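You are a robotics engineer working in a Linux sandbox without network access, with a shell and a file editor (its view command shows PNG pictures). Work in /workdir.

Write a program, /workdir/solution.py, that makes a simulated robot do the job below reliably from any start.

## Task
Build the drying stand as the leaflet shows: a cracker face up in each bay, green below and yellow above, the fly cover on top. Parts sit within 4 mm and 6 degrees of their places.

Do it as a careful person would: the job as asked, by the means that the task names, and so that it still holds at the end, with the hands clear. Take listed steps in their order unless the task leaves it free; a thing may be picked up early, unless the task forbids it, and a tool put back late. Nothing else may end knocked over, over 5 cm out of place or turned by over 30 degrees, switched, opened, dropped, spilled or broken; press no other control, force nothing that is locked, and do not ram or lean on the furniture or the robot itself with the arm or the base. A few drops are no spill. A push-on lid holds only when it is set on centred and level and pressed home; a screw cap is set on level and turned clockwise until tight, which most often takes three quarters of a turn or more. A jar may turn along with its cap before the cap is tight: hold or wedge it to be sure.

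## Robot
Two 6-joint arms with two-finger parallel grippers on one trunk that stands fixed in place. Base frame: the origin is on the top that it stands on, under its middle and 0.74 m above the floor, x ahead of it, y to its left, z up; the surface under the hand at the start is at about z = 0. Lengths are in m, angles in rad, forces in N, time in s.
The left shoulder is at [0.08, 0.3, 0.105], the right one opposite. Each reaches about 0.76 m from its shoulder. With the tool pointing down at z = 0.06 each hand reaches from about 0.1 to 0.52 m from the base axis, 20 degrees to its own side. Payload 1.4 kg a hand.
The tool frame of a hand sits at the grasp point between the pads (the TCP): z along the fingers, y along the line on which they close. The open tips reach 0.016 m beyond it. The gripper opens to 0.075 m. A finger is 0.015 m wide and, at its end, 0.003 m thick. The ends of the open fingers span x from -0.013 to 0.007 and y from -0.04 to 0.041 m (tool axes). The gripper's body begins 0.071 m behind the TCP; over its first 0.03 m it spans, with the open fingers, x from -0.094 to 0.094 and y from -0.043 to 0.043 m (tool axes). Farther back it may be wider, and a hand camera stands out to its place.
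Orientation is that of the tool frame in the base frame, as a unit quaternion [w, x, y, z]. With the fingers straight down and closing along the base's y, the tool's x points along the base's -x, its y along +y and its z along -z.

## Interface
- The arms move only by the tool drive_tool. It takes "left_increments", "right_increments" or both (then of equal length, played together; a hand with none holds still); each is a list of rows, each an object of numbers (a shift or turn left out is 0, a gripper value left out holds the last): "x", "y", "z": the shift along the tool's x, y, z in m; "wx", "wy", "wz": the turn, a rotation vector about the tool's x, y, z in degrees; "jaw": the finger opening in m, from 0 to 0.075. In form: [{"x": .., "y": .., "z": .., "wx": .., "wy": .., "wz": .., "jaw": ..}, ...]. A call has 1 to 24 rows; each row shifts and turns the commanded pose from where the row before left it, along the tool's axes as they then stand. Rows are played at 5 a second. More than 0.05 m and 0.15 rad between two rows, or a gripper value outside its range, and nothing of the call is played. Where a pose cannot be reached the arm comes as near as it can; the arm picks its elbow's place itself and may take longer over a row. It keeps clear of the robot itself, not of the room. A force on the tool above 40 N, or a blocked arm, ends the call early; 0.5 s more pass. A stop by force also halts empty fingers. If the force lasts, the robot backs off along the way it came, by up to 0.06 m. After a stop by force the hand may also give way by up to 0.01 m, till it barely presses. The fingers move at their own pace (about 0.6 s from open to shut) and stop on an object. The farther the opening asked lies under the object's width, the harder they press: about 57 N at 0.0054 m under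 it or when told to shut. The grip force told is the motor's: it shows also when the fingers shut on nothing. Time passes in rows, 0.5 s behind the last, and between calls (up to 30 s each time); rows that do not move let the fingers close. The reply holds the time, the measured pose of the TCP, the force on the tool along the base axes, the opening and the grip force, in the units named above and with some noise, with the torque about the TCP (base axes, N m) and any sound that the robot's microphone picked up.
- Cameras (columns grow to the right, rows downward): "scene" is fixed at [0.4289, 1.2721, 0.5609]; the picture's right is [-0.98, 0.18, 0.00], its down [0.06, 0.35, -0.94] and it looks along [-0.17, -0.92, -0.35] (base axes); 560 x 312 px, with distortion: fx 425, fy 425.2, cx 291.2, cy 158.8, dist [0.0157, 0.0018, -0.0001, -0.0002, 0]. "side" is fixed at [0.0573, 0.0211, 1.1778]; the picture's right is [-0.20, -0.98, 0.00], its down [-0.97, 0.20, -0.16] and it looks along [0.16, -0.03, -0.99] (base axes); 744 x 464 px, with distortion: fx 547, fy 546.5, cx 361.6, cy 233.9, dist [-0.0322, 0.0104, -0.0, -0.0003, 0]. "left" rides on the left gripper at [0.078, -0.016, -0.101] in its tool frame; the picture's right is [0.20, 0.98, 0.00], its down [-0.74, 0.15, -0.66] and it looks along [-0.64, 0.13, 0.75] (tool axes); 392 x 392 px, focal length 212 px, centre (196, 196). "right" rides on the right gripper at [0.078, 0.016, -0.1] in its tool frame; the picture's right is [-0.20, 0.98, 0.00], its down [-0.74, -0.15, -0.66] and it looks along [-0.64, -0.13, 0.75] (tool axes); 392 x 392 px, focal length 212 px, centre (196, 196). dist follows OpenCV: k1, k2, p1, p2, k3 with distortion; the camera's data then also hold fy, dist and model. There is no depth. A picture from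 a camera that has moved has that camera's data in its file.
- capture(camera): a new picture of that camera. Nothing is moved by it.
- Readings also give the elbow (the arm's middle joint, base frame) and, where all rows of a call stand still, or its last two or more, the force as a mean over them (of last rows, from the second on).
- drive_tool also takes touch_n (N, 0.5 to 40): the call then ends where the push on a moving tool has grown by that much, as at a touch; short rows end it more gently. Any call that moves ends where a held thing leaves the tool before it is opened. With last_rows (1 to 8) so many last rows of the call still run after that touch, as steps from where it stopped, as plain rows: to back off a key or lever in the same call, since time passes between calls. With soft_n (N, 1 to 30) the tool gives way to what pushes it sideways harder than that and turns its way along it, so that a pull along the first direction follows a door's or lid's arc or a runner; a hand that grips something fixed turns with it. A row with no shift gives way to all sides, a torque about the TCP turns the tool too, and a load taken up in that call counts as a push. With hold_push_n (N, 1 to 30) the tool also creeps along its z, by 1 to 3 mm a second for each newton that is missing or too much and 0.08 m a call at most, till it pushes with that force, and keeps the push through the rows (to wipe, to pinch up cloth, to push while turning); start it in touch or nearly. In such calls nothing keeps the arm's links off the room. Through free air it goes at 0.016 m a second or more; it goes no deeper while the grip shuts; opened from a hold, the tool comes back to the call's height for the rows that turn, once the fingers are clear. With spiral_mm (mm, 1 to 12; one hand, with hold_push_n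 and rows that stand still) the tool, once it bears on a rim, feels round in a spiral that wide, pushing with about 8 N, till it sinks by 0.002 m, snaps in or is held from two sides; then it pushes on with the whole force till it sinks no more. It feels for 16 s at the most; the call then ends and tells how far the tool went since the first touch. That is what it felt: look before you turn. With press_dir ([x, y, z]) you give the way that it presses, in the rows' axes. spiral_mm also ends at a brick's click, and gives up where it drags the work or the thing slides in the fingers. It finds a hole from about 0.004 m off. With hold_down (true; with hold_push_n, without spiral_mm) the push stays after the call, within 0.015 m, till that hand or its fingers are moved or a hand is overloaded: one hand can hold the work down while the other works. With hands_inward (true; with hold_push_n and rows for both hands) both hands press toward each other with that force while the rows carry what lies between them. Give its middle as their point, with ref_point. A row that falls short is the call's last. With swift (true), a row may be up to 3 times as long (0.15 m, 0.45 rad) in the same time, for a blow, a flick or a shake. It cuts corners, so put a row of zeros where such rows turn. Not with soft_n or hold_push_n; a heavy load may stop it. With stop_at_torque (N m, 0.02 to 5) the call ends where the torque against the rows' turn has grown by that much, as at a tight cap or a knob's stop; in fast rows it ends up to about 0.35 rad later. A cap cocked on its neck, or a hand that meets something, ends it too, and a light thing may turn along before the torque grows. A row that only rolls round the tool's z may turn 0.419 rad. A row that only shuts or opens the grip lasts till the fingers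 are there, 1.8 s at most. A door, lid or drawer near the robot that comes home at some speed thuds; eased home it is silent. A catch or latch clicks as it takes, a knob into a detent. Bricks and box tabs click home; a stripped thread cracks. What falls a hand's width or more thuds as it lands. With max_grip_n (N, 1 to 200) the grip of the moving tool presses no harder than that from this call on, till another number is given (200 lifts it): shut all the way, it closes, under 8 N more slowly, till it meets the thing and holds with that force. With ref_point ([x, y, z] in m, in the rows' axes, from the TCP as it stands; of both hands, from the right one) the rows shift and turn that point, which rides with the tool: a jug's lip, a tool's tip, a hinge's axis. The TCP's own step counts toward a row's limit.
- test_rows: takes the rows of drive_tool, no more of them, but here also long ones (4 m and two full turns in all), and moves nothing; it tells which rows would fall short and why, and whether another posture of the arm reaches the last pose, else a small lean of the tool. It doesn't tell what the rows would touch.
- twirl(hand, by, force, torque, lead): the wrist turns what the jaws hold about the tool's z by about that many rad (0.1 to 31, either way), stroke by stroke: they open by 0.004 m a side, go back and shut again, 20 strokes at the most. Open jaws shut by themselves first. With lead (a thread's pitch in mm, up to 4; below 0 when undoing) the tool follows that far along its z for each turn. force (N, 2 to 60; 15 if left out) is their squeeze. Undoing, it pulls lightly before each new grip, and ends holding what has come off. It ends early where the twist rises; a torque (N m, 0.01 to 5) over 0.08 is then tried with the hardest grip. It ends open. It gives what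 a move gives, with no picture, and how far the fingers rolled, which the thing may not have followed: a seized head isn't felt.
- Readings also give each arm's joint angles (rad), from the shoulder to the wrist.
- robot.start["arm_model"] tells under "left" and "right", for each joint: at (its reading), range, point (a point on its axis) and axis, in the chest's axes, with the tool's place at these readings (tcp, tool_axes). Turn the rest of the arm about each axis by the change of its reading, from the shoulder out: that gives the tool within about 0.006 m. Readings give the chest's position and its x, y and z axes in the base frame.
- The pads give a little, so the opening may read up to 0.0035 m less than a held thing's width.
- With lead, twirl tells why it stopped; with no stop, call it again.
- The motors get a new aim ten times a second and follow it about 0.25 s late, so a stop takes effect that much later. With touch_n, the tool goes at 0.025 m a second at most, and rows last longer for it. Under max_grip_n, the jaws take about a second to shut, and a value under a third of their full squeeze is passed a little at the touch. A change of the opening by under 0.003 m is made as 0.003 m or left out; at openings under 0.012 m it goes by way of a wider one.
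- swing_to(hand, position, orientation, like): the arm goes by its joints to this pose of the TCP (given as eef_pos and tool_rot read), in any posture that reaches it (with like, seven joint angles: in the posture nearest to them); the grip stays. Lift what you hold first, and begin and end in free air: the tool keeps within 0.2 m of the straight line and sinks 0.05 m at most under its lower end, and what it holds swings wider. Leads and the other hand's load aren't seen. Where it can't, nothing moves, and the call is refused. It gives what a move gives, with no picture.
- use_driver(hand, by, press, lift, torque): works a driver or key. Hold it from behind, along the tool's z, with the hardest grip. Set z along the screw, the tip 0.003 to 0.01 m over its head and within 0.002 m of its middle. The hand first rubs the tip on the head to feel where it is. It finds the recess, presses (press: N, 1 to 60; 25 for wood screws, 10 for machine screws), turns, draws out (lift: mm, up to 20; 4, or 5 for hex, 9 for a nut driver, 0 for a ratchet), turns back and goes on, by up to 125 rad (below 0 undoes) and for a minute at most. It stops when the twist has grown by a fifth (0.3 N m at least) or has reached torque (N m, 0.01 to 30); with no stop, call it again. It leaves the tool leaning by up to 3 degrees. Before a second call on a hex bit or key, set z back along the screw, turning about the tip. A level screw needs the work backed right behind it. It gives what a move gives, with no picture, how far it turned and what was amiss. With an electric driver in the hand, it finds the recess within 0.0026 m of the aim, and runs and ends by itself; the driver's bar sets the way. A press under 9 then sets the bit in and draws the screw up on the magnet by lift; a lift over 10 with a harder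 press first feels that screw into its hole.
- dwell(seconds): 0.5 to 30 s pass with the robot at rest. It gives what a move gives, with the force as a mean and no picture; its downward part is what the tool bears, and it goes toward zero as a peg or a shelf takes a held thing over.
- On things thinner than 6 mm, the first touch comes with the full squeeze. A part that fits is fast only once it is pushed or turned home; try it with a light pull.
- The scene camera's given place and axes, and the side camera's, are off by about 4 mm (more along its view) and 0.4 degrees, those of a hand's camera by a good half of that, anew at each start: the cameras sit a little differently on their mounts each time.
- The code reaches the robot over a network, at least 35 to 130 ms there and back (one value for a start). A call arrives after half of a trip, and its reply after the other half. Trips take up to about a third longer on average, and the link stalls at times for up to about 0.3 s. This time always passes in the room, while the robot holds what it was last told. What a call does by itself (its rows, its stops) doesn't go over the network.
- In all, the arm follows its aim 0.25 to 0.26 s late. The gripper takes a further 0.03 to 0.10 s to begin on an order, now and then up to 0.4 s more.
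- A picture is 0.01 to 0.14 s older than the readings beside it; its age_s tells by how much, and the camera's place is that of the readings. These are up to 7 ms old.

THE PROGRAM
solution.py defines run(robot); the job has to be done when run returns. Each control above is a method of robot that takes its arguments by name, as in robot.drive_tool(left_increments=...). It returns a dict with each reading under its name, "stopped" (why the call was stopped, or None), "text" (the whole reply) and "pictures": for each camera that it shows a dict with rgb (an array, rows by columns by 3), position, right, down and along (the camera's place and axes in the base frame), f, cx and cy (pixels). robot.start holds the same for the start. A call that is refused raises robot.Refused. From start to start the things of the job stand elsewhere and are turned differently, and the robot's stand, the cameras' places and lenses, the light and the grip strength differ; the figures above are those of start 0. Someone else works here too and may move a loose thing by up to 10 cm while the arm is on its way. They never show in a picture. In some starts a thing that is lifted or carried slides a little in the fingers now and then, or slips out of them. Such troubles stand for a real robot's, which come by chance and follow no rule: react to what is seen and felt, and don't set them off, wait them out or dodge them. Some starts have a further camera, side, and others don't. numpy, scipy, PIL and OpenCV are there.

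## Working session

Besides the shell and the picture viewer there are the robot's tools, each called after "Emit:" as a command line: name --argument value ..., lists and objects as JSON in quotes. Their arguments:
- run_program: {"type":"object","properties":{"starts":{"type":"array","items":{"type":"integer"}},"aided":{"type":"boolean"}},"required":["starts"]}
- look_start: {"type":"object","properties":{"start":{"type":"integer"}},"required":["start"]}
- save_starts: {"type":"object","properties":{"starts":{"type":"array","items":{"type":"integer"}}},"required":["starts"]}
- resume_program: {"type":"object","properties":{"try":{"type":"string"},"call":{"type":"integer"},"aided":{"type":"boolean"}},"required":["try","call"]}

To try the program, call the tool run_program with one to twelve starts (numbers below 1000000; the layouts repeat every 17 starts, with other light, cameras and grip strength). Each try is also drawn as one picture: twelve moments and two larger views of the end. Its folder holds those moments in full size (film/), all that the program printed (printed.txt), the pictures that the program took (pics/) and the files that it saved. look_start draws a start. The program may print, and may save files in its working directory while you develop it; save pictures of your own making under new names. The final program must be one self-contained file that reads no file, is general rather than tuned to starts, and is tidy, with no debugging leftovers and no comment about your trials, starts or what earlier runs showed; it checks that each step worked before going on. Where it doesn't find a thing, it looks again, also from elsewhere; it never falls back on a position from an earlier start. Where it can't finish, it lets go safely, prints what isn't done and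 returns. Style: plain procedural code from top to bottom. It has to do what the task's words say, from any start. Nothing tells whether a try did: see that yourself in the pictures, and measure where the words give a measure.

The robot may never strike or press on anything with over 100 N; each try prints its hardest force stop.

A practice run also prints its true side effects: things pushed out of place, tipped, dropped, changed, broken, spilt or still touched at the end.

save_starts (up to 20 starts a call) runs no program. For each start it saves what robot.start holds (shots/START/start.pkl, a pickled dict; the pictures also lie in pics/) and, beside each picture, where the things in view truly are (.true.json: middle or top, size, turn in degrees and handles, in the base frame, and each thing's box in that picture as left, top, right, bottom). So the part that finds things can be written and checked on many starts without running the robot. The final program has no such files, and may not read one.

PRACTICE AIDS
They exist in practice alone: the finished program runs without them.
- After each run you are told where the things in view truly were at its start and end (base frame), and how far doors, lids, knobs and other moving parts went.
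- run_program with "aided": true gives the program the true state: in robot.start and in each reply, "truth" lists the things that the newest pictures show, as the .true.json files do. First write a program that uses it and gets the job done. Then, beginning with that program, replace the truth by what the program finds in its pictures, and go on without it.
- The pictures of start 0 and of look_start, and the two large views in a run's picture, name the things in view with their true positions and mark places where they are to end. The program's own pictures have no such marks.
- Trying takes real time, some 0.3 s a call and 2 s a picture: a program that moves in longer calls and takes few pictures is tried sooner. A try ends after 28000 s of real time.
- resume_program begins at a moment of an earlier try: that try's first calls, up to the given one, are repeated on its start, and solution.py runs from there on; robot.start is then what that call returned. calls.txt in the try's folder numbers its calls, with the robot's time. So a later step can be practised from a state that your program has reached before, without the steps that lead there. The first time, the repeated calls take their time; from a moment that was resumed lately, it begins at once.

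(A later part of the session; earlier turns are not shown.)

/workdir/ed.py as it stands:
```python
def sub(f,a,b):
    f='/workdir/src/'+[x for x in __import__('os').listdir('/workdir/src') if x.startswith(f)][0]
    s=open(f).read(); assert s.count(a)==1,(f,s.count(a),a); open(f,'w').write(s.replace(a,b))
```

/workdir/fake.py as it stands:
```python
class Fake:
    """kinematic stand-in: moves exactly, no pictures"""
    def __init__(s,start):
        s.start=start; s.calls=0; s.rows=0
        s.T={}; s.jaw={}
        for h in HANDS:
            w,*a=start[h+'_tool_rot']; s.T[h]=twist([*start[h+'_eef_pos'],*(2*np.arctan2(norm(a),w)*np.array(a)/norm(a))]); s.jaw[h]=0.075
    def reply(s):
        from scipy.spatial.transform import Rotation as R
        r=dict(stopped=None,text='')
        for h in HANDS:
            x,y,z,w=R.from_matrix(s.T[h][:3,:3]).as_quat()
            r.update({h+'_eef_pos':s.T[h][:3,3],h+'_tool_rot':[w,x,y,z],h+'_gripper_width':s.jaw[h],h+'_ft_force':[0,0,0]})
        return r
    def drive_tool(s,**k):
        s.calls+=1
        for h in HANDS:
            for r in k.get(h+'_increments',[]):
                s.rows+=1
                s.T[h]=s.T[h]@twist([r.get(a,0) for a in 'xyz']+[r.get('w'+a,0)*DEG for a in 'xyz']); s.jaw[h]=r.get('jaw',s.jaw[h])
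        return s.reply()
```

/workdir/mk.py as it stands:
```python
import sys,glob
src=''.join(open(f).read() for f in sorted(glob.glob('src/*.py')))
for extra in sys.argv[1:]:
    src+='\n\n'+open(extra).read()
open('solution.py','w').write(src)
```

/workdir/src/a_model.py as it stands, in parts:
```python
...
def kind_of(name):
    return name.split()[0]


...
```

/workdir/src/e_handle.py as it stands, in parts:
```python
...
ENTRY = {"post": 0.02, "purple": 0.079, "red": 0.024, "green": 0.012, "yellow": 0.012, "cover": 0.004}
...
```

```bash
cd /workdir && cat src/d_find.py dbg.py
```

```text
# ---------------------------------------------------------------------------------- finding

# Postures from which the hand cameras overlook the top between them.
SURVEY = {
    "left": [(0.7, 0.2, 1.5, 1.4, 0.9, -1.5), (-0.3, 0.1, 1.8, 1.0, 1.0, -1.9), (-0.8, 0.3, 1.3, 0.8, 0.8, -1.9),
             (-1.4, -0.2, 1.7, 1.4, -0.5, 1.8), (-0.8, -0.5, 2.0, 1.4, -0.9, 1.8), (0.0, -0.3, 1.6, 1.4, -0.3, 1.4),
             (0.5, -0.8, 2.3, 1.4, -0.3, 1.9)],
    "right": [(0.2, 0.3, 1.6, 1.2, 1.2, -1.8), (0.3, -0.1, 1.9, 1.3, 1.2, -1.6), (1.2, -0.1, 1.7, 1.3, 0.7, -1.8),
              (0.2, 0.3, 1.3, 1.4, -0.8, 1.7), (-0.2, -0.3, 1.7, 1.4, -0.1, 1.6), (-0.3, -1.0, 2.2, 1.4, -0.8, 1.9)],
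}
CRACKERS = ("green", "yellow")
UNGUIDED = (*CRACKERS, "cover")
POSTS = [f"post {i}" for i in range(4)]
LOOSE = ["holder", "purple", "red", "board", "cover"] + [f"{colour} {i}" for colour in CRACKERS for i in range(3)]


def trackable():
    return [name for name in in_sight() if kind_of(name) not in ("leaflet", "trunk")]


def look(hand):
    """Takes a picture and learns from it."""
    view = capture(hand)
    absorb(view, trackable())
    return view


def examine(name, cameras, allowances, axes=np.eye(4), least=0.35):
    """Measures a part anew, allowing for the least unseen motion that explains the pictures; False if it is gone."""
    views, before, trials = [capture(hand) for hand in cameras], snapshot(), []
    for sigma in allowances:
        restore(before)
        loosen(name, sigma, axes)
        for view in views:
            absorb(view, trackable())
        trials.append((*matched(name, views), snapshot()))
        if trials[-1][1] > 0.9:
            break
    enough = max(share for _, share, _ in trials) - (0.08 if len(views) > 1 else 0.2)
    length, share, state = next(trial for trial in trials if trial[1] > enough)
    restore(state)
    parts[name]["doubt"] = 99 * (length > 10 and share < least)
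    return not lost(name)


def survey(scatter):
    """Takes pictures all over the top, from postures scattered by so many radians."""
    views = []
    for hand in HANDS:
        for q in SURVEY[hand]:
            q = np.clip(q + scatter * session["random"].normal(size=6), LOWEST + 0.08, HIGHEST - 0.08)
            if gaps(hand, q, arms[hand]["jaw"], surroundings(hand)).min() > CLEAR and travel(hand, q):
                views.append(look(hand))
        park(hand)
    return views


def resting_pose(pose):
    """How a cracker lies at this spot: on the top, on the board, or propped on the board's edge."""
    spot = shift(*pose[:2, 3])
    if "board" not in parts:
        return spot
    board = where("board")
    local = moved(inverse(board), spot[:3, 3])[:2]
    outward = board[:2, :2] @ (local - np.clip(local, *np.outer((-1, 1), SHAPES["board"][0]["half"][:2])))
    if norm(outward) < 0.5 * MM:
        return spot @ shift(z=BOARD_TOP)
    if norm(outward) > CRACKER_RADIUS + MM:
        return spot
    slope = np.arctan2(BOARD_TOP, CRACKER_RADIUS + norm(outward) - MM)
    return (spot @ shift(z=CRACKER_RADIUS * np.sin(slope)) @ turn(Z, np.arctan2(outward[Y], outward[X]))
            @ turn(Y, slope))


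def try_pose(name, pose, sigma, views, on=None):
    """Supposes a part to be near this pose, and keeps it there if the pictures bear that out."""
    before = snapshot()
    if name in parts and kind_of(name) in OBLONG and (inverse(where(name)) @ pose)[X, X] < 0:
        pose = pose @ turn(Z, np.pi)
    note_part(name, on, pose, sigma)
    if name == "holder" and POSTS[0] not in parts:
        for post, x in zip(POSTS, HOLDER_HOLES):
            note_part(post, name, pose @ shift(x, 0, HOLDER_FLOOR), spread(0.3, 0, 0.5, 0))
    for view in views:
        absorb(view, family(name))
    least = LEAST_SHARE.get(kind_of(name), 0.7) + 0.08
    witnesses = sum(length > 10 and share > least for length, share in (matched(name, [view]) for view in views))
    if witnesses >= 2 and matched(name, views)[1] > least:
        parts[name]["doubt"] = 0
        return True
    restore(before)
    return False


def look_for(name, views):
    """Finds a loose part in the pictures."""
    kind = kind_of(name)
    twins = [where(other)[:2, 3] for other in parts if kind_of(other) == kind and other != name]
    for score, pose in candidates(PLANS[kind], views, count=8 if kind in CRACKERS else 3):
        if score < 0.3 or any(norm(pose[:2, 3] - twin) < 0.04 for twin in twins):
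            continue
        if kind in CRACKERS:
            if try_pose(name, resting_pose(pose), spread(6, 1, 1, 0), views):
                note_part(name, None, resting_pose(where(name)), spread(2, 0.5, 0.5, 0))
                return True
        elif try_pose(name, pose, spread(6, 0, 0, 3), views):
            return True
    return False


def find_base(views):
    """Finds the base in single pictures; seen from many postures, it also tells the errors of both arms."""
    found = [(*candidates(PLANS["base"], [view], count=1)[0], view) for view in views]
    found.sort(key=lambda entry: -entry[0])
    return any(try_pose("base", pose, spread(30, 0, 0, 8), [view for _, _, view in found[i:] + found[:i]])
               for i, (_, pose, _) in enumerate(found[:3]))


def map_room(views):
    """Replaces the cautious first bounds by what the pictures show around the work."""
    crackers = np.array([where(name)[:2, 3] for name in parts if kind_of(name) in CRACKERS])
    session["clutter"] = cKDTree(find_clutter(views, crackers))
    score, leaflet = candidates(PLANS["leaflet"], views, count=1)[0]
    if score > 0.6:
        note_part("leaflet 0", None, leaflet @ turn(Y, -LEAFLET_SLOPE))
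        note_part("leaflet 1", None, leaflet @ shift(-0.02, 0.72) @ turn(Y, -LEAFLET_SLOPE))
        note_part("wall 0", None, leaflet @ shift(0.165))
        note_part("unexplored", None, leaflet @ shift(-0.6, 1.72))
    else:
        del parts["unexplored"]


def widen_room():
    """The wall on the right is no nearer than any frame reaches."""
    reach = min(moved(where(name), part_balls(name)[:, :3])[:, Y].min() for name in ("purple", "red"))
    note_part("wall 1", None, shift(y=min(where("wall 1")[Y, 3], reach - 0.025)) @ turn(Z, -np.pi / 2))


def find_everything():
    """Looks over the top until all parts are found; gives those that are not."""
    views, missing = [], ["base"]
    for scatter in (0, 0.15, 0.25):
        views += survey(scatter)
        if "base" in parts or find_base(views):
            missing = [name for name in LOOSE if name not in parts and not look_for(name, views) and name != "board"]
        if not missing:
            map_room(views)
            widen_room()
            break
    return missing


def nudges(name, *sizes):
    """How a part may have been pushed along what it stands on, by about so many mm; a post leans instead."""
    if kind_of(name) == "post":
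        return [spread(min(size, 1.5), 0, 0.6 * size, 0) for size in sizes]
    return [spread(size, 0, 0, 0.35 * size * (kind_of(name) in OBLONG)) for size in sizes]


def search(name, haunts=()):
    """Looks for a lost part: at its haunts (what it is on there, and its pose), near them, then all over the top."""
    last, views = where(name), []
    haunts = [*haunts, (parts[name]["on"], last)]
    for hand in HANDS:
        park(hand)
    note_part("haze", None, shift(*last[:2, 3]))
    note_part(name, None, shift(z=-1.0) @ last)
    for attempt in range(6):
        if attempt < 4:
            spot = haunts[-1 - attempt % len(haunts)][1]
            points = spot[:3, 3] * [1, 1, 0] + session["random"].normal(size=(30, 3)) * [0.05, 0.05, 0] + [0, 0, 0.02]
            for hand in HANDS:
                if go_to_view(hand, points, 0.3, 65, [view["pose"][:3, 3] for view in views]):
                    views.append(look(hand))
                park(hand)
        else:
            views += survey(0.15 * (attempt - 4))
        found = any(try_pose(name, pose, *nudges(name, size), views, on) for size in (2, 8) for on, pose in haunts)
        if found or (kind_of(name) in PLANS and look_for(name, views)):
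            del parts["haze"]
            widen_room()
            return True
    return False
import time as _time, pickle as _pickle, traceback as _tb, os as _os
_KIND={'drying stand base':'base','bamboo post':'post','purple net frame':'purple','red net frame':'red','small green cracker':'green','small yellow cracker':'yellow','white fly cover':'cover','post holder':'holder','cracker board':'board'}
_MID={'base':14,'post':63.5,'purple':8,'red':8,'green':6,'yellow':6,'cover':26,'holder':10,'board':4}
_D=dict(n=0,calls=0,truth=[],t=0,focus=None,base=None,log=None,views=[],seen={})
def _log(*a):
    _D['log'].write('%d t%.0f '%(_D['calls'],_D['t'])+' '.join(str(x) for x in a)+'\n'); _D['log'].flush()
def _v(x,k=1000,f='%.1f'): return '('+','.join(f%(a*k) for a in x)+')'
class _R:
    def __init__(s,r): s.r=r; s.start=r.start; s.Refused=r.Refused
    def drive_tool(s,**k):
        r=s.r.drive_tool(**k); _D['calls']+=1; _D['t']=r['t']; _D['last']=r
        if r['stopped']: _log('STOPPED',r['stopped'])
        for line in r['text'].split('\n'):
            if 'sound' in line.lower() or 'heard' in line.lower(): _log('SOUND',line)
        return r
    def dwell(s,**k):
        _D['calls']+=1; _log('DWELL'); return s.r.dwell(**k)
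    def capture(s,camera):
        r=s.r.capture(camera=camera); _D['calls']+=1; _D['truth']=r.get('truth',[]); _D['pic']=r['pictures'][camera]
        for t in _D['truth']:
            if t['name']=='drying stand base': _D['base']=t
        return r
def _truth(n):
    k=kind_of(n); opts=[t for t in _D['truth'] if _KIND.get(t['name'])==k]
    if not opts or not _D['base'] or 'base' not in parts: return ''
    B=where('base'); yaw=np.arctan2(B[1,0],B[0,0]); d=(_D['base']['yaw']*DEG-yaw+np.pi/2)%np.pi-np.pi/2
    M=shift(*_D['base']['centre'][:2])@turn(Z,d)@shift(*-B[:2,3])
    T=M@where(n); c=moved(T,np.array([0,0,_MID[k]*MM])); t=min(opts,key=lambda t:norm(c-t['centre']))
    return 'truth%s err%s tilt %.1f/%d'%(t['centre'],_v(c-t['centre']),np.arccos(min(1,T[2,2]))/DEG,t['tilt'])+(' yaw%.1f'%((np.arctan2(T[1,0],T[0,0])/DEG-t['yaw']+90)%180-90) if k in('purple','red','cover') else '')
_capture=capture
def capture(hand):
    state=_pickle.dumps((belief,slots,parts,arms,{k:v for k,v in session.items() if k!='robot'}))
    view=_capture(hand); _D['n']+=1; view['n']=_D['n']; view['rgb']=_D['pic']['rgb']; _D['views'].append(view)
    _pickle.dump((state,_D['pic'],hand,_D['focus'],_D['truth']),open('s%03d.pkl'%_D['n'],'wb'))
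    for t in _D['truth']:
        if t['name'] in _KIND and _KIND[t['name']] not in('post','green','yellow'):
            old=_D['seen'].get(t['name']); k=_KIND[t['name']]
            if old is not None and k in parts and parts[k]['on'] not in HANDS and norm(np.array(old['centre'])-t['centre'])>0.004 and _D['focus']!=k: _log('TRUTH MOVED',k,old['centre'],old['yaw'],t['centre'],t['yaw'])
            _D['seen'][t['name']]=t
    return view
def _report(tag,n,before,views):
    msg='%s %s'%(tag,' '.join('%d%s'%(v['n'],v['camera'][7]) for v in views))
    if before is not None:
        d=untwist(inverse(before)@where(n))
        msg+=' %s %s d%s r%s %s%s'%(n,' '.join('%d/%.2f'%v['verdict'][n] if n in v['verdict'] else '-' for v in views),_v(before[:3,:3]@d[:3]),_v(before[:3,:3]@d[3:],1/DEG),_truth(n),' JUMP' if norm(d[:3])>0.003 or norm(d[3:])>3*DEG else '')
    low=['%s %d/%.2f'%(m,*v['verdict'][m]) for v in views for m in v['verdict'] if v['verdict'][m][0]>10 and v['verdict'][m][1]<0.4]
    _log(msg+(' low '+','.join(low) if low else ''))
    for view in views:
      if trackable():
        now=dict(arms); arms.update(view['arms']); e=outlines(view,trackable()); arms.update(now)
        im=cv2.resize(np.ascontiguousarray(view['rgb'][...,::-1]),None,fx=2,fy=2,interpolation=cv2.INTER_CUBIC)
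        for p in e['px']:
            x,y=(p*2+0.5).round().astype(int); im[y:y+2,x:x+2]=(255,255,0)
        cv2.putText(im,str(view['n']),(5,30),0,1,(0,0,255),2); cv2.imwrite('o%03d.jpg'%view['n'],im,[1,80])
_look=look
def look(hand):
    n=_D['focus']; before=where(n) if n in parts else None; _D['views']=[]
    view=_look(hand); _report('look',n,before,[view]); return view
_examine=examine
def examine(name,*a,**k):
    before=where(name); _D['views']=[]
    r=_examine(name,*a,**k); _report('exam' if r else 'exam GONE',name,before,_D['views']); return r
_glide=glide
def glide(hand,tool,*a,**k):
    b=where(hand); ok=_glide(hand,tool,*a,**k); T=where(hand); r=untwist(inverse(tool)@T)
    _log('  glide',hand[0],'by',_v(tool[:3,3]-b[:3,3]),'err',_v(T[:3,3]-tool[:3,3]),_v(tool[:3,:3]@r[3:],1/DEG,'%.2f'),'F',_v(arms[hand]['force'],1,'%.0f'),'jaw %.1f'%(arms[hand]['jaw']*1e3),'' if ok else 'FAILED')
    return ok
def _wrap(name,show=lambda *a,**k:'',res=lambda r:r):
    f=globals()[name]
    def g(*a,**k):
        s=show(*a,**k); t=_time.process_time()
        if name in('take','leave','search','install','inspect'): _log('>>',name,s)
        r=f(*a,**k); _log('<<',name,s,'->',res(r),'cpu%.1f'%(_time.process_time()-t)); return r
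    globals()[name]=g
def _st(s,wary):
    _D['focus']=s['name']
    return '%s %s lean%.0f jaw%.0f room%.0f q%s wary%d'%(s['name'],s['hand'],s['hold'][2]/DEG,s['jaw']*1e3,s['headroom']*1e3,_v(s['q'],1),wary)
def _lv(h,n,on,pose):
    _D['focus']=n
    return '%s %s on %s %s'%(n,h,on,_v(pose[:3,3],f='%.0f'))
def _ds(s): return s and '%s %s jaw%.0f room%.0f cost%.1f q%s'%(s['name'],s['hand'],s['jaw']*1e3,s['headroom']*1e3,s['cost'],_v(s['q'],1))
_wrap('take',_st); _wrap('leave',_lv); _wrap('search',lambda n,*a:n); _wrap('install',lambda n,*a:n); _wrap('inspect',lambda n:n)
_wrap('travel',lambda h,q,*a:h[0]+_v(q,1)); _wrap('plan_move',res=lambda r:(_ds(r[0]),r[1] is not None and 'RELAY'+_v(r[1][:2,3]))); _wrap('leaving_stance',res=_ds)
_wrap('go_to_view',lambda h,*a,**k:h); _wrap('set_down',lambda h,n:n)
_in_place=in_place
def in_place(name,seat,strict):
    r=_in_place(name,seat,strict); e=untwist(inverse(seat)@where(name))
    if norm(e[:3])<0.03: _log('in_place',name,_v(e[:3]),_v(e[3:5],1/DEG),'doubt%d'%parts[name]['doubt'],_truth(name),r or 'OFF')
    return r
_wrap('set_jaw',lambda h,o,*a:'%s %.0f'%(h[0],o*1e3),lambda r:' '.join('%.1f/%.0fN'%(arms[h]['jaw']*1e3,_D['last'][h+'_finger_force']) for h in HANDS))
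_wrap('find_everything'); _wrap('look_for',lambda n,*a:n)
_allow_play=allow_play
def allow_play(h,factor=1):
    if factor>1: _log('SHAKY',h)
    _allow_play(h,factor)
_run=run
def run(robot):
    _D['log']=open('log.txt','w'); t=_time.time()
    try: _run(_R(robot))
    except Exception: _log(_tb.format_exc()); print(_tb.format_exc()[-900:])
    print('real %.0f s, cpu %.0f s, %d looks'%(_time.time()-t,_time.process_time(),_D['n']))
```

```bash
cd /workdir && cat t10.py both.sh && cat t40.py && ls runs | tail -20
```

```text
exec(open('off.py').read()); exec(open('fake.py').read())
def restore_state(n):
    st=pickle.load(open(f'v/state{n}.pkl','rb'))
    for a,b in zip((belief,slots,parts,arms,session),st): a.clear(); a.update(b)
    for h in HANDS:
        if h+' give' not in slots: believe(h+' give',np.zeros(6))
        arms[h].setdefault('bias',np.zeros(6))
def desc(s): return 'j%.0f h%.0f c%.1f'%(s['jaw']*1e3,s['headroom']*1e3,s['cost'])
class Fk(Fake):
    def __init__(s):
        s.calls=s.rows=0; s.T={h:link_frames(FOOT[h],arms[h]['q'])[-1] for h in HANDS}; s.jaw={h:0.004 for h in HANDS}
def dry(n):
    """runs build with the belief as truth"""
    global examine,look,holding,set_jaw,go_to_view,travel,leaving_stance,plan_move
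    restore_state(n); session['robot']=R=Fk(); take_readings(R.reply())
    for kind,on,seats in layers():
        t=time.time(); ok=build_layer(kind,on,seats); print(' [%s %s %.0fs]'%(kind,ok,time.time()-t),flush=True)
    print(R.calls,R.rows)
examine=lambda *a,**k: True
look=lambda h: dict(pose=where('camera '+h))
_sj=set_jaw
def set_jaw(hand,opening,force=200):
    if opening==0: opening=GRIPS[kind_of(session['focus'])]['width']*MM
    _sj(hand,opening,force)
_pm=plan_move
def plan_move(names,goal):
    s,spot=_pm(names,goal)
    if s is None: print(' NO PLAN',names,[len(stances(m,where(m))) for m in names],len(stances(names[0],goal)),end='')
    else: session['focus']=s['name']; print(' %s %s l%.0f %s%s'%(s['name'],s['hand'][0],s['hold'][2]/DEG,desc(s),'' if spot is None else ' RELAY %s'%spot[:2,3]),end='')
    return s,spot
_ls=leaving_stance
def leaving_stance(*a):
    s=_ls(*a); print(' > '+(desc(s) if s else 'NO STANCE'),end=';'); return s
_tr=travel
def travel(h,q,*a):
    r=_tr(h,q,*a)
    if not r: print(' (noroute %s)'%h[0],end='')
    return r
_gv=go_to_view
def go_to_view(h,*a,**k):
    r=_gv(h,*a,**k)
    if not r: print(' (noview %s)'%h[0],end='')
    return r
if __name__=='__main__':
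    for n in map(int,sys.argv[1:]): print('==',n); dry(n)
#!/bin/bash
# usage: both.sh script a b c ... ; splits args over two processes
s=$1; shift; a=(); b=(); i=0
for x in "$@"; do if (( i++ % 2 )); then b+=($x); else a+=($x); fi; done
python3 $s ${a[@]} > v/a.txt 2>&1 & python3 $s ${b[@]} > v/b.txt 2>&1; wait; cat v/a.txt v/b.txt
import glob,pickle,numpy as np,sys
K={'purple net frame':'purple','red net frame':'red','small green cracker':'green','small yellow cracker':'yellow','white fly cover':'cover'}
Zs={'purple':.064,'red':.12,'green':.066,'yellow':.122,'cover':.154}
E={k:[] for k in Zs}
for run in sorted(sum([glob.glob(f'runs/{p}_start*') for p in sys.argv[1:]],[])):
    last={}; base=None
    for f in sorted(glob.glob(run+'/s*.pkl'))[120:]:
        for t in pickle.load(open(f,'rb'))[4]:
            if t['name']=='drying stand base': base=t
            k=K.get(t['name'])
            if k and base and abs(t['centre'][2]-Zs[k])<0.0015:
                a=np.radians(base['yaw']); d=np.array(t['centre'][:2])-base['centre'][:2]
                l=np.array([d@[np.cos(a),np.sin(a)],d@[-np.sin(a),np.cos(a)]])*1e3
                b=round(l[0]/78) if k in('green','yellow') else 0
                e=l-[78*b,0]
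                if np.hypot(*e)<15: last[k,b]=e
    for (k,b),e in last.items(): E[k].append(e)
    w=max(last,key=lambda k:np.hypot(*last[k])) if last else None
    if w: print(run[5:],w,last[w].round(1),end=' | ')
print()
for k,e in E.items():
    e=np.array(e); r=np.hypot(*e.T); print(k,len(e),'mean',e.mean(0).round(2),'sd',e.std(0).round(2),'top',np.sort(r)[-6:].round(1))
015_start43
015_start45
015_start46
015_start47
015_start48
015_start49
015_start50
015_start51
016_start52
016_start53
016_start54
016_start55
016_start56
016_start57
016_start58
016_start59
016_start60
016_start61
016_start62
016_start63
```

```bash
cd /workdir && cat src/b_vision.py
```

```text
# ---------------------------------------------------------------------------------- seeing

# How far the true outline may stray from the modelled one (mm), and how much of it must be matched.
ROUGHNESS = np.array([{GREEN: 2.0, YELLOW: 2.0, WHITE: 0.6, PALE: 0.6}.get(colour, 0.15) for colour in range(HOLE + 1)])
LEAST_SHARE = {"green": 0.45, "yellow": 0.45, "cover": 0.5, "board": 0.5, "post": 0.5}
LOST_SHARE = 0.3

# Parts whose long sides still match when they have been moved along them, so that their ends must match too.
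OBLONG = ("base", "holder", "purple", "red", "cover")


def develop(picture):
    """A picture's light values, and a map for each colour of how well the pixels agree with it."""
    rgb = picture["rgb"].astype(np.float32)
    soft = cv2.GaussianBlur(rgb, (0, 0), 0.8) + 4
    u, v = np.log(soft[..., 0] / soft[..., 1]), np.log(soft[..., 2] / soft[..., 1])
    grey = (np.hypot(u, v) < 0.25) & (soft[..., 1] > 45)
    if grey.sum() > 1000:
        u, v = u - np.median(u[grey]), v - np.median(v[grey])
    hue, saturation = np.degrees(np.arctan2(v, u)), np.hypot(u, v)
    maps = np.zeros((HOLE + 1,) + u.shape, np.float32)
    for colour, (first, last, weakest, strongest) in HUES.items():
        maps[colour] = (ramp(hue, first - 4, first + 4) * ramp(hue, last + 4, last - 4)
                        * ramp(saturation, 0.6 * weakest, 1.3 * weakest)
                        * ramp(saturation, 1.2 * strongest, 0.9 * strongest))
    maps[WHITE] = maps[PALE] = 5 * np.log(soft.min(2))
    maps[HOLE] = -2.5 * np.log(soft.sum(2))
    return dict(light=cv2.GaussianBlur(255 * (rgb / 255) ** 1.8, (0, 0), 0.6), neutral=ramp(saturation, 0.4, 0.25),
                maps=maps, f=picture["f"], centre=np.array([picture["cx"], picture["cy"]]) - 0.5)


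def pixels(view, points):
    """Where points in the camera's frame show in the picture."""
    return points[..., :2] / np.maximum(points[..., 2:], 1e-3) * view["f"] + view["centre"]


def inside(view, px, border=4):
    return (np.abs(px - view["centre"]) < view["centre"] - border).all(-1)


def rays(view, px):
    directions = np.column_stack([(px - view["centre"]) / view["f"], np.ones(len(px))])
    return directions / norm(directions)[:, None]


def sample(image, px):
    px = px.astype(np.float32)
    return cv2.remap(image, px[..., 0], px[..., 1], cv2.INTER_LINEAR, borderMode=cv2.BORDER_REPLICATE)


def agreement(view, colours, px):
    """For each row of pixels, how well they agree with that row's colour."""
    values = np.zeros(px.shape[:-1], np.float32)
    for colour in np.unique(colours):
        values[colours == colour] = sample(view["maps"][colour], px[colours == colour])
    return values


def first_hits(camera, directions, names):
    """Casts rays from the camera; gives the number, colour and distance of the first piece that each meets."""
    count = len(directions)
    piece_hit, colour_hit, depth, number = np.zeros(count, int), np.full(count, PLAIN), np.full(count, 9.0), 0
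    for name in names:
        M = inverse(where(name)) @ camera
        eye, along = M[:3, 3], directions @ M[:3, :3].T
        for piece in SHAPES[kind_of(name)]:
            number += 1
            to_middle, faces = piece["middle"] - eye, piece["faces"]
            miss = to_middle @ to_middle - np.maximum(along @ to_middle, 0) ** 2
            near = np.flatnonzero(miss < piece["half"] @ piece["half"])
            if len(near):
                slant = along[near] @ faces[:, :3].T + 1e-12
                cross = -(faces[:, :3] @ eye + faces[:, 3]) / slant
                enter, emerge = np.where(slant < 0, cross, -9).max(1), np.where(slant > 0, cross, 9).min(1)
                hit = (0 < enter) & (enter < emerge) & (enter < depth[near])
                piece_hit[near[hit]], colour_hit[near[hit]], depth[near[hit]] = number, piece["colour"], enter[hit]
    return piece_hit, colour_hit, depth


def robot_depth(camera, directions, balls):
    """How far each ray from the camera gets before it meets the robot."""
    centres, radii = moved(inverse(camera), balls[:, :3]), 1.2 * balls[:, 3] + 1.5 * MM
    ahead = (centres[:, Z] > 0) & (norm(centres) > radii + 0.015)
    centres, radii = centres[ahead].astype(np.float32), radii[ahead].astype(np.float32)
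    along = directions.astype(np.float32) @ centres.T
    return np.where((centres ** 2).sum(1) - along ** 2 < radii ** 2, along - radii, 9).min(1, initial=9)


def robot_balls():
    return np.concatenate([balls_of(hand, arms[hand]["q"], arms[hand]["jaw"])[0] for hand in HANDS])


def in_sight():
    """The parts that may show in a picture."""
    return [name for name in parts if kind_of(name) not in ("camera", "table", "wall", "unexplored", "haze")]


def outlines(view, names):
    """Points along the visible outlines of the named parts, as the belief has them."""
    camera, shown, rows, number = where(view["camera"]), in_sight(), [np.zeros((0, 13))], 0
    for name in shown:
        M = inverse(camera) @ where(name)
        eye = inverse(M)[:, 3]
        for piece in SHAPES[kind_of(name)]:
            number += 1
            if name not in names:
                continue
            edges = piece["edges"]
            edges = edges[(edges[:, 6:10] @ eye > 0) != (edges[:, 10:] @ eye > 0)]
            seen = moved(M, edges[:, :3])
            px = pixels(view, seen)
            along = pixels(view, moved(M, edges[:, :3] + edges[:, 3:6])) - px
            length = norm(along) + 1e-9
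            normal = along[:, ::-1] * [1, -1] / length[:, None]
            inward = pixels(view, seen + 0.02 * (moved(M, piece["middle"]) - seen)) - px
            normal *= -np.sign((normal * inward).sum(1))[:, None]
            tags = np.full((len(edges), 3), (names.index(name), number, piece["colour"]))
            weight = np.minimum(length, 4) / 4
            block = np.column_stack([edges[:, :3], px, normal, weight, norm(seen), tags, edges[:, 3]])
            rows.append(block[(seen[:, Z] > 0.02) & inside(view, px) & (norm(seen) < 0.7)])
    rows = np.concatenate(rows)
    px, normal, (part, piece, colour) = rows[:, 3:5], rows[:, 5:7], rows[:, 9:12].astype(int).T
    directions = rays(view, np.concatenate([px - 0.7 * normal, px + 0.7 * normal, px + 3 * normal]))
    pieces, colours, _ = (a.reshape(3, -1) for a in first_hits(camera, directions, shown))
    clear = robot_depth(camera, directions, robot_balls()).reshape(3, -1) > rows[:, 8] + 10 * MM
    keep = (pieces[0] == piece) & (colours[1:] != colour).all(0) & clear.all(0)
    rough = ROUGHNESS[colour] * MM * view["f"] / rows[:, 8]
    edges = dict(point=rows[:, :3], px=px, normal=normal, weight=rows[:, 7], rough=rough, part=part,
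                 inner=colour, outer=colours[1], crosswise=np.abs(rows[:, 12]) < 0.5 * MM)
    return {key: value[keep] for key, value in edges.items()}


def match(view, edges, reach):
    """Seeks each outline point's edge across the outline; gives its offset in pixels and how sure it is."""
    steps = np.arange(-np.ceil(reach.max()) - 3, np.ceil(reach.max()) + 3.1, 0.5)
    line = edges["px"][:, None] + steps[:, None] * edges["normal"][:, None]
    light = sample(view["light"], line)
    inner, outer = agreement(view, edges["inner"], line), agreement(view, edges["outer"], line)
    outer[edges["outer"] >= WHITE] = 0
    ends = np.maximum(inner[:, 2:-10], inner[:, 3:-9]) - inner[:, 10:-2]
    begins = np.maximum(outer[:, 10:-2], outer[:, 9:-3]) - outer[:, 2:-10]
    fitting, pale = np.clip(np.maximum(ends, 0.7 * begins), 0, 1), np.isin(edges["inner"], (WHITE, PALE))
    fitting[pale] = np.maximum(fitting[pale], 0.45) * sample(view["neutral"], line)[pale, :-12]
    step = norm(light[:, 7:-5] - light[:, 5:-7])
    contrast = step / (light[:, 6:-6].mean(2) + 12)
    fitting[:, 1:-1] *= (step[:, 1:-1] >= step[:, :-2]) & (step[:, 1:-1] > step[:, 2:])
    away = steps[6:-6] / reach[:, None]
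    score = fitting * np.sqrt(np.minimum(contrast, 0.4)) * np.exp(-0.5 * away ** 2) * (np.abs(away) <= 1)
    i, j = np.arange(len(score)), score[:, 1:-1].argmax(1) + 1
    before, peak, after = step[i, j - 1], step[i, j], step[i, j + 1]
    offset = steps[6 + j] + 0.25 * np.clip((before - after) / np.minimum(before - 2 * peak + after, -1e-9), -1, 1)
    return offset + 0.15, fitting[i, j] * ramp(contrast[i, j], 0.04, 0.2) * (score[i, j] > 0)


def common_shift(view, edges, chosen, reach):
    """The shift in the picture that best lays the chosen outline points on their colours."""
    steps = np.arange(-reach, reach + 0.1, 2)
    shifts = np.stack(np.meshgrid(steps, steps), -1).reshape(-1, 2)
    chosen = chosen[::1 + len(chosen) // 400]
    px, normal, colour = edges["px"][chosen, None] + shifts, edges["normal"][chosen, None], edges["inner"][chosen]
    score = sum(edges["weight"][chosen] @ np.clip(agreement(view, colour, px - gap * normal)
                                                  - agreement(view, colour, px + gap * normal), -0.3, 1)
                for gap in (1.5, 4))
    return shifts[(score * (1 - 0.2 * norm(shifts) / reach)).argmax()]


def project_edges(view, edges, names):
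    """The outline points' pixels now, and how they move across the outline with the filter's state."""
    camera, camera_slope = pose_and_slope(view["camera"])
    px, slope = np.zeros_like(edges["px"]), np.zeros((len(edges["px"]), len(belief["x"])))
    for index in np.unique(edges["part"]):
        own = edges["part"] == index
        T, part_slope = pose_and_slope(names[index])
        points, normal = moved(T, edges["point"][own]), edges["normal"][own]
        seen = moved(inverse(camera), points)
        across = np.column_stack([normal, -(normal * seen[:, :2]).sum(1) / seen[:, Z]]) * view["f"] / seen[:, 2:]
        across = across @ camera[:3, :3].T
        px[own] = pixels(view, seen)
        slope[own] = np.column_stack([across, np.cross(points, across)]) @ (part_slope - camera_slope)
    return px, slope


def fit(view, names):
    """Updates the belief from one picture; gives for each part its length of outline and the share that matched."""
    before, P = belief["x"].copy(), belief["P"]
    reach_limit, verdict = 32.0, {}
    for stage in range(7):
        edges = outlines(view, names)
        if edges["weight"].sum() < 5:
            belief["x"] = before
            return {}
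        px, slope = project_edges(view, edges, names)
        used = np.flatnonzero(np.abs(slope).max(0) > 1e-9)
        slope, prior = slope[:, used], P[np.ix_(used, used)]
        reach = np.clip(3 * np.sqrt(((slope @ prior) * slope).sum(1)), 2.5, reach_limit)
        vague = np.flatnonzero(reach > 12) if stage == 0 else []
        if len(vague) > 20:
            reach_limit = 24.0
            offset, sure = np.zeros(len(px)), np.zeros(len(px))
            offset[vague] = edges["normal"][vague] @ common_shift(view, edges, vague, reach.max())
            sure[vague] = 1
        else:
            reach_limit = min(reach.max(), 16)
            offset, sure = match(view, edges, np.minimum(reach + edges["rough"], 16))
        target = px + offset[:, None] * edges["normal"]
        last = reach_limit <= 2.5 and stage > 0
        for _ in range(3):
            px, slope = project_edges(view, edges, names)
            error, slope = ((target - px) * edges["normal"]).sum(1), slope[:, used]
            scale = np.hypot(0.25 * np.minimum(reach, reach_limit), 1.5 * edges["rough"])
            weight = sure * edges["weight"] / (1 + (error / scale) ** 2) / (1.0 + scale ** 2)
            information = slope.T @ (weight[:, None] * slope)
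            pull = slope.T @ (weight * error) + information @ (belief["x"] - before)[used]
            gain = P[:, used] @ np.linalg.inv(np.eye(len(used)) + information @ prior)
            belief["x"] = before + gain @ pull
        if last:
            break
        reach_limit = max(2.5, 0.55 * reach_limit)
    P = P - gain @ information @ P[used]
    belief["P"] = (P + P.T) / 2
    found = edges["weight"] * (sure > 0.3) * (np.abs(error) < np.hypot(1.3, 1.2 * edges["rough"]))
    lit = sample(view["light"], px[:, None] + np.array([[-2.5], [2.5]]) * edges["normal"][:, None]).max((1, 2)) > 18
    telling = lit & ((edges["inner"] != BAMBOO) | (edges["outer"] != WOOD))
    for index in np.unique(edges["part"]):
        own = edges["part"] == index
        shown = np.maximum(edges["weight"] * telling, found)[own] + 1e-9
        share = found[own].sum() / shown.sum()
        if kind_of(names[index]) in OBLONG:
            ends = edges["crosswise"][own]
            share = min(share, (found[own] @ ends + 3) / (shown @ ends + 3) + 0.15)
        verdict[names[index]] = (shown.sum(), share)
    return verdict


def matched(name, views):
    """How much outline the pictures showed of a part and what rides on it, and what share of that matched."""
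    verdicts = [view["verdict"].get(member, (0, 0)) for view in views for member in family(name)]
    lengths, shares = np.reshape(verdicts, (-1, 2)).T
    return lengths.sum(), lengths @ shares / max(lengths.sum(), 1e-6)


def misfits(verdict):
    return sum(length > 20 and share < LOST_SHARE for length, share in verdict.values())


def absorb(view, names):
    """Learns from one picture, leaving out parts that are not where they were thought."""
    now = dict(arms)
    arms.update(view["arms"])
    for hand in HANDS:
        if belief.get(hand) != arms[hand]["posture"]:
            allow_play(hand)
            loosen(hand + " joints", np.full(6, 0.01 * DEG))
            belief[hand] = arms[hand]["posture"]
    before = deepcopy(belief)
    verdict = fit(view, names)
    if misfits(verdict) >= 3:
        # With so many things amiss at once, it may rather be the camera that is off.
        belief.update(deepcopy(before))
        allow_play(parts[view["camera"]]["on"], 12)
        shaken, second = deepcopy(belief), fit(view, names)
        before, verdict = (shaken, second) if second and misfits(second) <= 1 else (before, verdict)
        belief.update(deepcopy(before))
        fit(view, names)
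    view["verdict"] = verdict
    absent = [name for name, (length, share) in verdict.items() if share < LEAST_SHARE.get(kind_of(name), 0.6)]
    if absent:
        belief.update(before)
        fit(view, [name for name in names if name not in absent])
    for name in verdict:
        length, share = matched(name, [view])
        if length > 10:
            parts[name]["doubt"] += length * (share < LOST_SHARE)
            parts[name]["doubt"] *= name in absent and share < 0.6
    view["pose"] = where(view["camera"])
    view["balls"] = robot_balls()
    arms.update(now)


def level_grid(xs, ys, z):
    return np.stack(np.meshgrid(xs, ys, [z], indexing="ij"), -1)[:, :, 0]


def seen_at(views, colours, points):
    """The mean agreement of the points (rows by columns by 3) with the colours, and in how many views they show."""
    total, count = np.zeros(points.shape[:2], np.float32), np.zeros(points.shape[:2], np.float32)
    for view in views:
        side = np.arange(0, 2 * view["centre"][0] + 2, 4)
        grid = np.stack(np.meshgrid(side, side), -1)
        free = robot_depth(view["pose"], rays(view, grid.reshape(-1, 2)), view["balls"]) > 1
        free = cv2.erode(free.reshape(grid.shape[:2]).astype(np.float32), np.ones((3, 3)))
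        seen = moved(inverse(view["pose"]), points)
        px = pixels(view, seen)
        steep = ramp((view["pose"][Z, 3] - points[..., Z]) / norm(seen), 0.3, 0.75)
        weight = sample(free, px / 4) * inside(view, px, 2) * (seen[..., Z] > 0.03) * steep
        values = sum(view["maps"][colour] for colour in colours)
        if colours == [WHITE]:
            values = values - np.median(values[:len(values) // 2])
        total += weight * sample(values, px)
        count += weight
    return total / np.maximum(count, 1e-3), count


def rectangle(x, y, count=12):
    """Points and outward directions around a rectangle with these half sizes (mm)."""
    long_sides = [(x * s, y * side, 0, side) for s in np.linspace(-0.9, 0.9, count) for side in (-1, 1)]
    return long_sides + [(x * side, y * s, side, 0) for s in np.linspace(-0.6, 0.6, 6) for side in (-1, 1)]


def circle(radius):
    return [(radius * np.cos(a), radius * np.sin(a), np.cos(a), np.sin(a)) for a in np.arange(16) * np.pi / 8]


def negative(outline):
    return [(x, y, -nx, -ny) for x, y, nx, ny in outline]


# How a thing looks from above: the height of its outline (mm), the turns to try (degrees), and outlines with
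# the colours that they enclose.
PLANS = {
    "base": (28, range(0, 180, 4), [([WOOD, BAMBOO, PURPLE, RED], rectangle(146, 58)), ([WOOD], rectangle(146, 58))]),
    "holder": (18, range(0, 180, 4), [([WOOD, BAMBOO], rectangle(110, 18))]),
    "purple": (12, range(0, 180, 4), [([PURPLE, BAMBOO], rectangle(146, 46)), ([PURPLE], rectangle(146, 38))]),
    "red": (12, range(0, 180, 4), [([RED, BAMBOO], rectangle(146, 46)), ([RED], rectangle(146, 38))]),
    "cover": (24, range(0, 180, 4), [([WHITE], rectangle(112, 46))]),
    "board": (8, range(0, 180, 4), [([WHITE], rectangle(122.5, 82.5))]),
    "green": (9, [0], [([GREEN], circle(26) + negative(circle(10))), ([PURPLE], circle(10))]),
    "yellow": (9, [0], [([YELLOW], circle(26) + negative(circle(10))), ([PURPLE], circle(10))]),
    "leaflet": (45, [0], [([RED], [(24, y + 10 * side, 0, side) for y in (-25, -177) for side in (-1, 1)])]),
}


def candidates(plan, views, count):
    """The likeliest poses of a thing that lies on the top, with their scores from 0 to 1."""
    height, turns, features = plan
    cell, gap, pad = 4 * MM, 7 * MM, 50
    xs, ys = np.arange(-0.05, 0.72, cell), np.arange(-0.85, 0.68, cell)
    points, maps = level_grid(xs, ys, height * MM), []
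    for colours, _ in features:
        values, views_of_it = seen_at(views, colours, points)
        maps.append(np.pad(np.where(views_of_it > 0.05, values, np.nan), pad, constant_values=np.nan))
    best, best_turn = np.zeros(points.shape[:2], np.float32), np.zeros(points.shape[:2])
    for angle in np.array(turns) * DEG:
        score, R = np.zeros_like(best), turn(Z, angle)[:2, :2]
        for values, (_, outline) in zip(maps, features):
            for x, y, *outward in outline:
                (i, j), (k, m) = [pad + np.rint(R @ (np.array([x, y]) * MM + side * gap * np.array(outward)) / cell)
                                  .astype(int) for side in (-1, 1)]
                step = values[i:i + len(xs), j:j + len(ys)] - values[k:k + len(xs), m:m + len(ys)]
                score += np.fmin(np.fmax(step, 0), 1) / (len(outline) * len(features))
        best_turn[score > best] = angle
        best = np.maximum(best, score)
    best, found = cv2.GaussianBlur(best, (0, 0), 0.7), []
    for _ in range(count):
        i, j = np.unravel_index(best.argmax(), best.shape)
        found.append((best[i, j], shift(xs[i], ys[j]) @ turn(Z, best_turn[i, j])))
        best[norm(points[..., :2] - points[i, j, :2]) < 0.04] = 0
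    return found


def find_clutter(views, crackers):
    """Points that fill the upright pink, green and blue things beside the work, but for the crackers."""
    levels = np.arange(0.015, 0.13, 0.0125)
    floor = level_grid(np.arange(0.1, 0.72, 0.005), np.arange(0.0, 0.8, 0.005), 0)
    slices = [seen_at(views, [GREEN, PURPLE, BLUE], floor + [0, 0, z]) for z in levels]
    agreeing = gaussian_filter([values * (count > 0.1) for values, count in slices], (1, 1.5, 1.5), mode="nearest")
    filled = np.logical_and.accumulate(agreeing > 0.57)
    filled &= norm(floor[:, :, None, :2] - crackers).min(2) > 0.045
    filled[1:] |= filled[5]
    return np.concatenate([floor[filled[i]] + [0, 0, levels[i] + 0.004] for i in range(1, len(levels))] + [[[9, 9, 9]]])
```

```bash
cd /workdir && cp -r src src_bak5 && python3 - <<'E'
from ed import sub
sub('e','''        stance.update(headroom=0, airiness=0)
        for height''','''        least = max(0.03, (ENTRY[kind_of(name)] + 0.012) * (stance["pose"][Z, 3] > 0.03))
        stance.update(headroom=0, airiness=0)
        for height''')
sub('e','if height > 0.03 and gap >','if height > least and gap >')
E
time ./both.sh t10.py 21 18
```

```text
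== 21
 post 0 r l15 j40 h65 c0.2 > j40 h55 c0.2; post 3 l l15 j40 h65 c0.2 > j40 h55 c0.2; post 2 r l15 j40 h65 c0.3 > j40 h55 c0.2; post 1 l l15 j40 h65 c0.3 > j40 h55 c0.2; [post True 12s]
 purple r l-7 j26 h45 c1.1 RELAY [ 0.295 -0.287] > j26 h45 c1.1; purple r l-15 j26 h55 c2.4 > j26 h105 c0.8; [purple True 4s]
 green 1 l l-38 j75 h45 c1.0 > j62 h45 c2.1; green 0 l l-22 j75 h45 c1.4 > j62 h45 c1.9; green 2 l l-7 j75 h65 c0.9 > j62 h45 c2.1; [green True 10s]
 red r l-15 j26 h45 c1.1 > j26 h45 c0.8; [red True 2s]
 yellow 0 r l-15 j75 h45 c0.8 > j62 h45 c2.0; yellow 2 l l-30 j75 h45 c1.3 > j62 h45 c1.8; yellow 1 l l-30 j75 h45 c1.5 > j62 h45 c1.9; [yellow True 8s]
 cover r l-38 j48 h45 c0.8 > j48 h45 c0.5; [cover True 2s]
329 2412
== 18
 post 3 l l15 j40 h75 c0.2 > j40 h55 c0.2; post 0 r l15 j40 h65 c0.2 > j40 h65 c0.2; post 2 l l-22 j40 h75 c0.3 > j40 h65 c0.2; post 1 r l15 j40 h65 c0.2 > j40 h65 c0.2; [post True 11s]
 purple r l-15 j26 h45 c1.1 RELAY [ 0.321 -0.291] > j26 h45 c1.0; purple r l-15 j26 h45 c1.7 > j26 h105 c0.8; [purple True 4s]
 green 0 r l-7 j75 h45 c0.8 > j62 h45 c2.1; green 1 l l-30 j75 h45 c0.9 > j62 h45 c1.8; green 2 l l-7 j75 h45 c0.6 > j62 h45 c2.1; [green True 8s]
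 red r l-15 j26 h45 c1.1 > j26 h45 c0.8; [red True 2s]
 yellow 0 l l-38 j75 h45 c0.8 > j62 h45 c1.9; yellow 1 l l-22 j75 h45 c1.5 > j62 h45 c1.9; yellow 2 l l-15 j75 h45 c1.4 > j62 h45 c2.0; [yellow True 8s]
 cover r l-30 j48 h45 c0.7 > j48 h45 c0.6; [cover True 2s]
320 2189
real	0m37.788s
user	1m10.454s
sys	0m0.279s
```

```bash
cd /workdir && python3 mk.py dbg.py && python3 -c "import solution"
```

```text
(no output)
```

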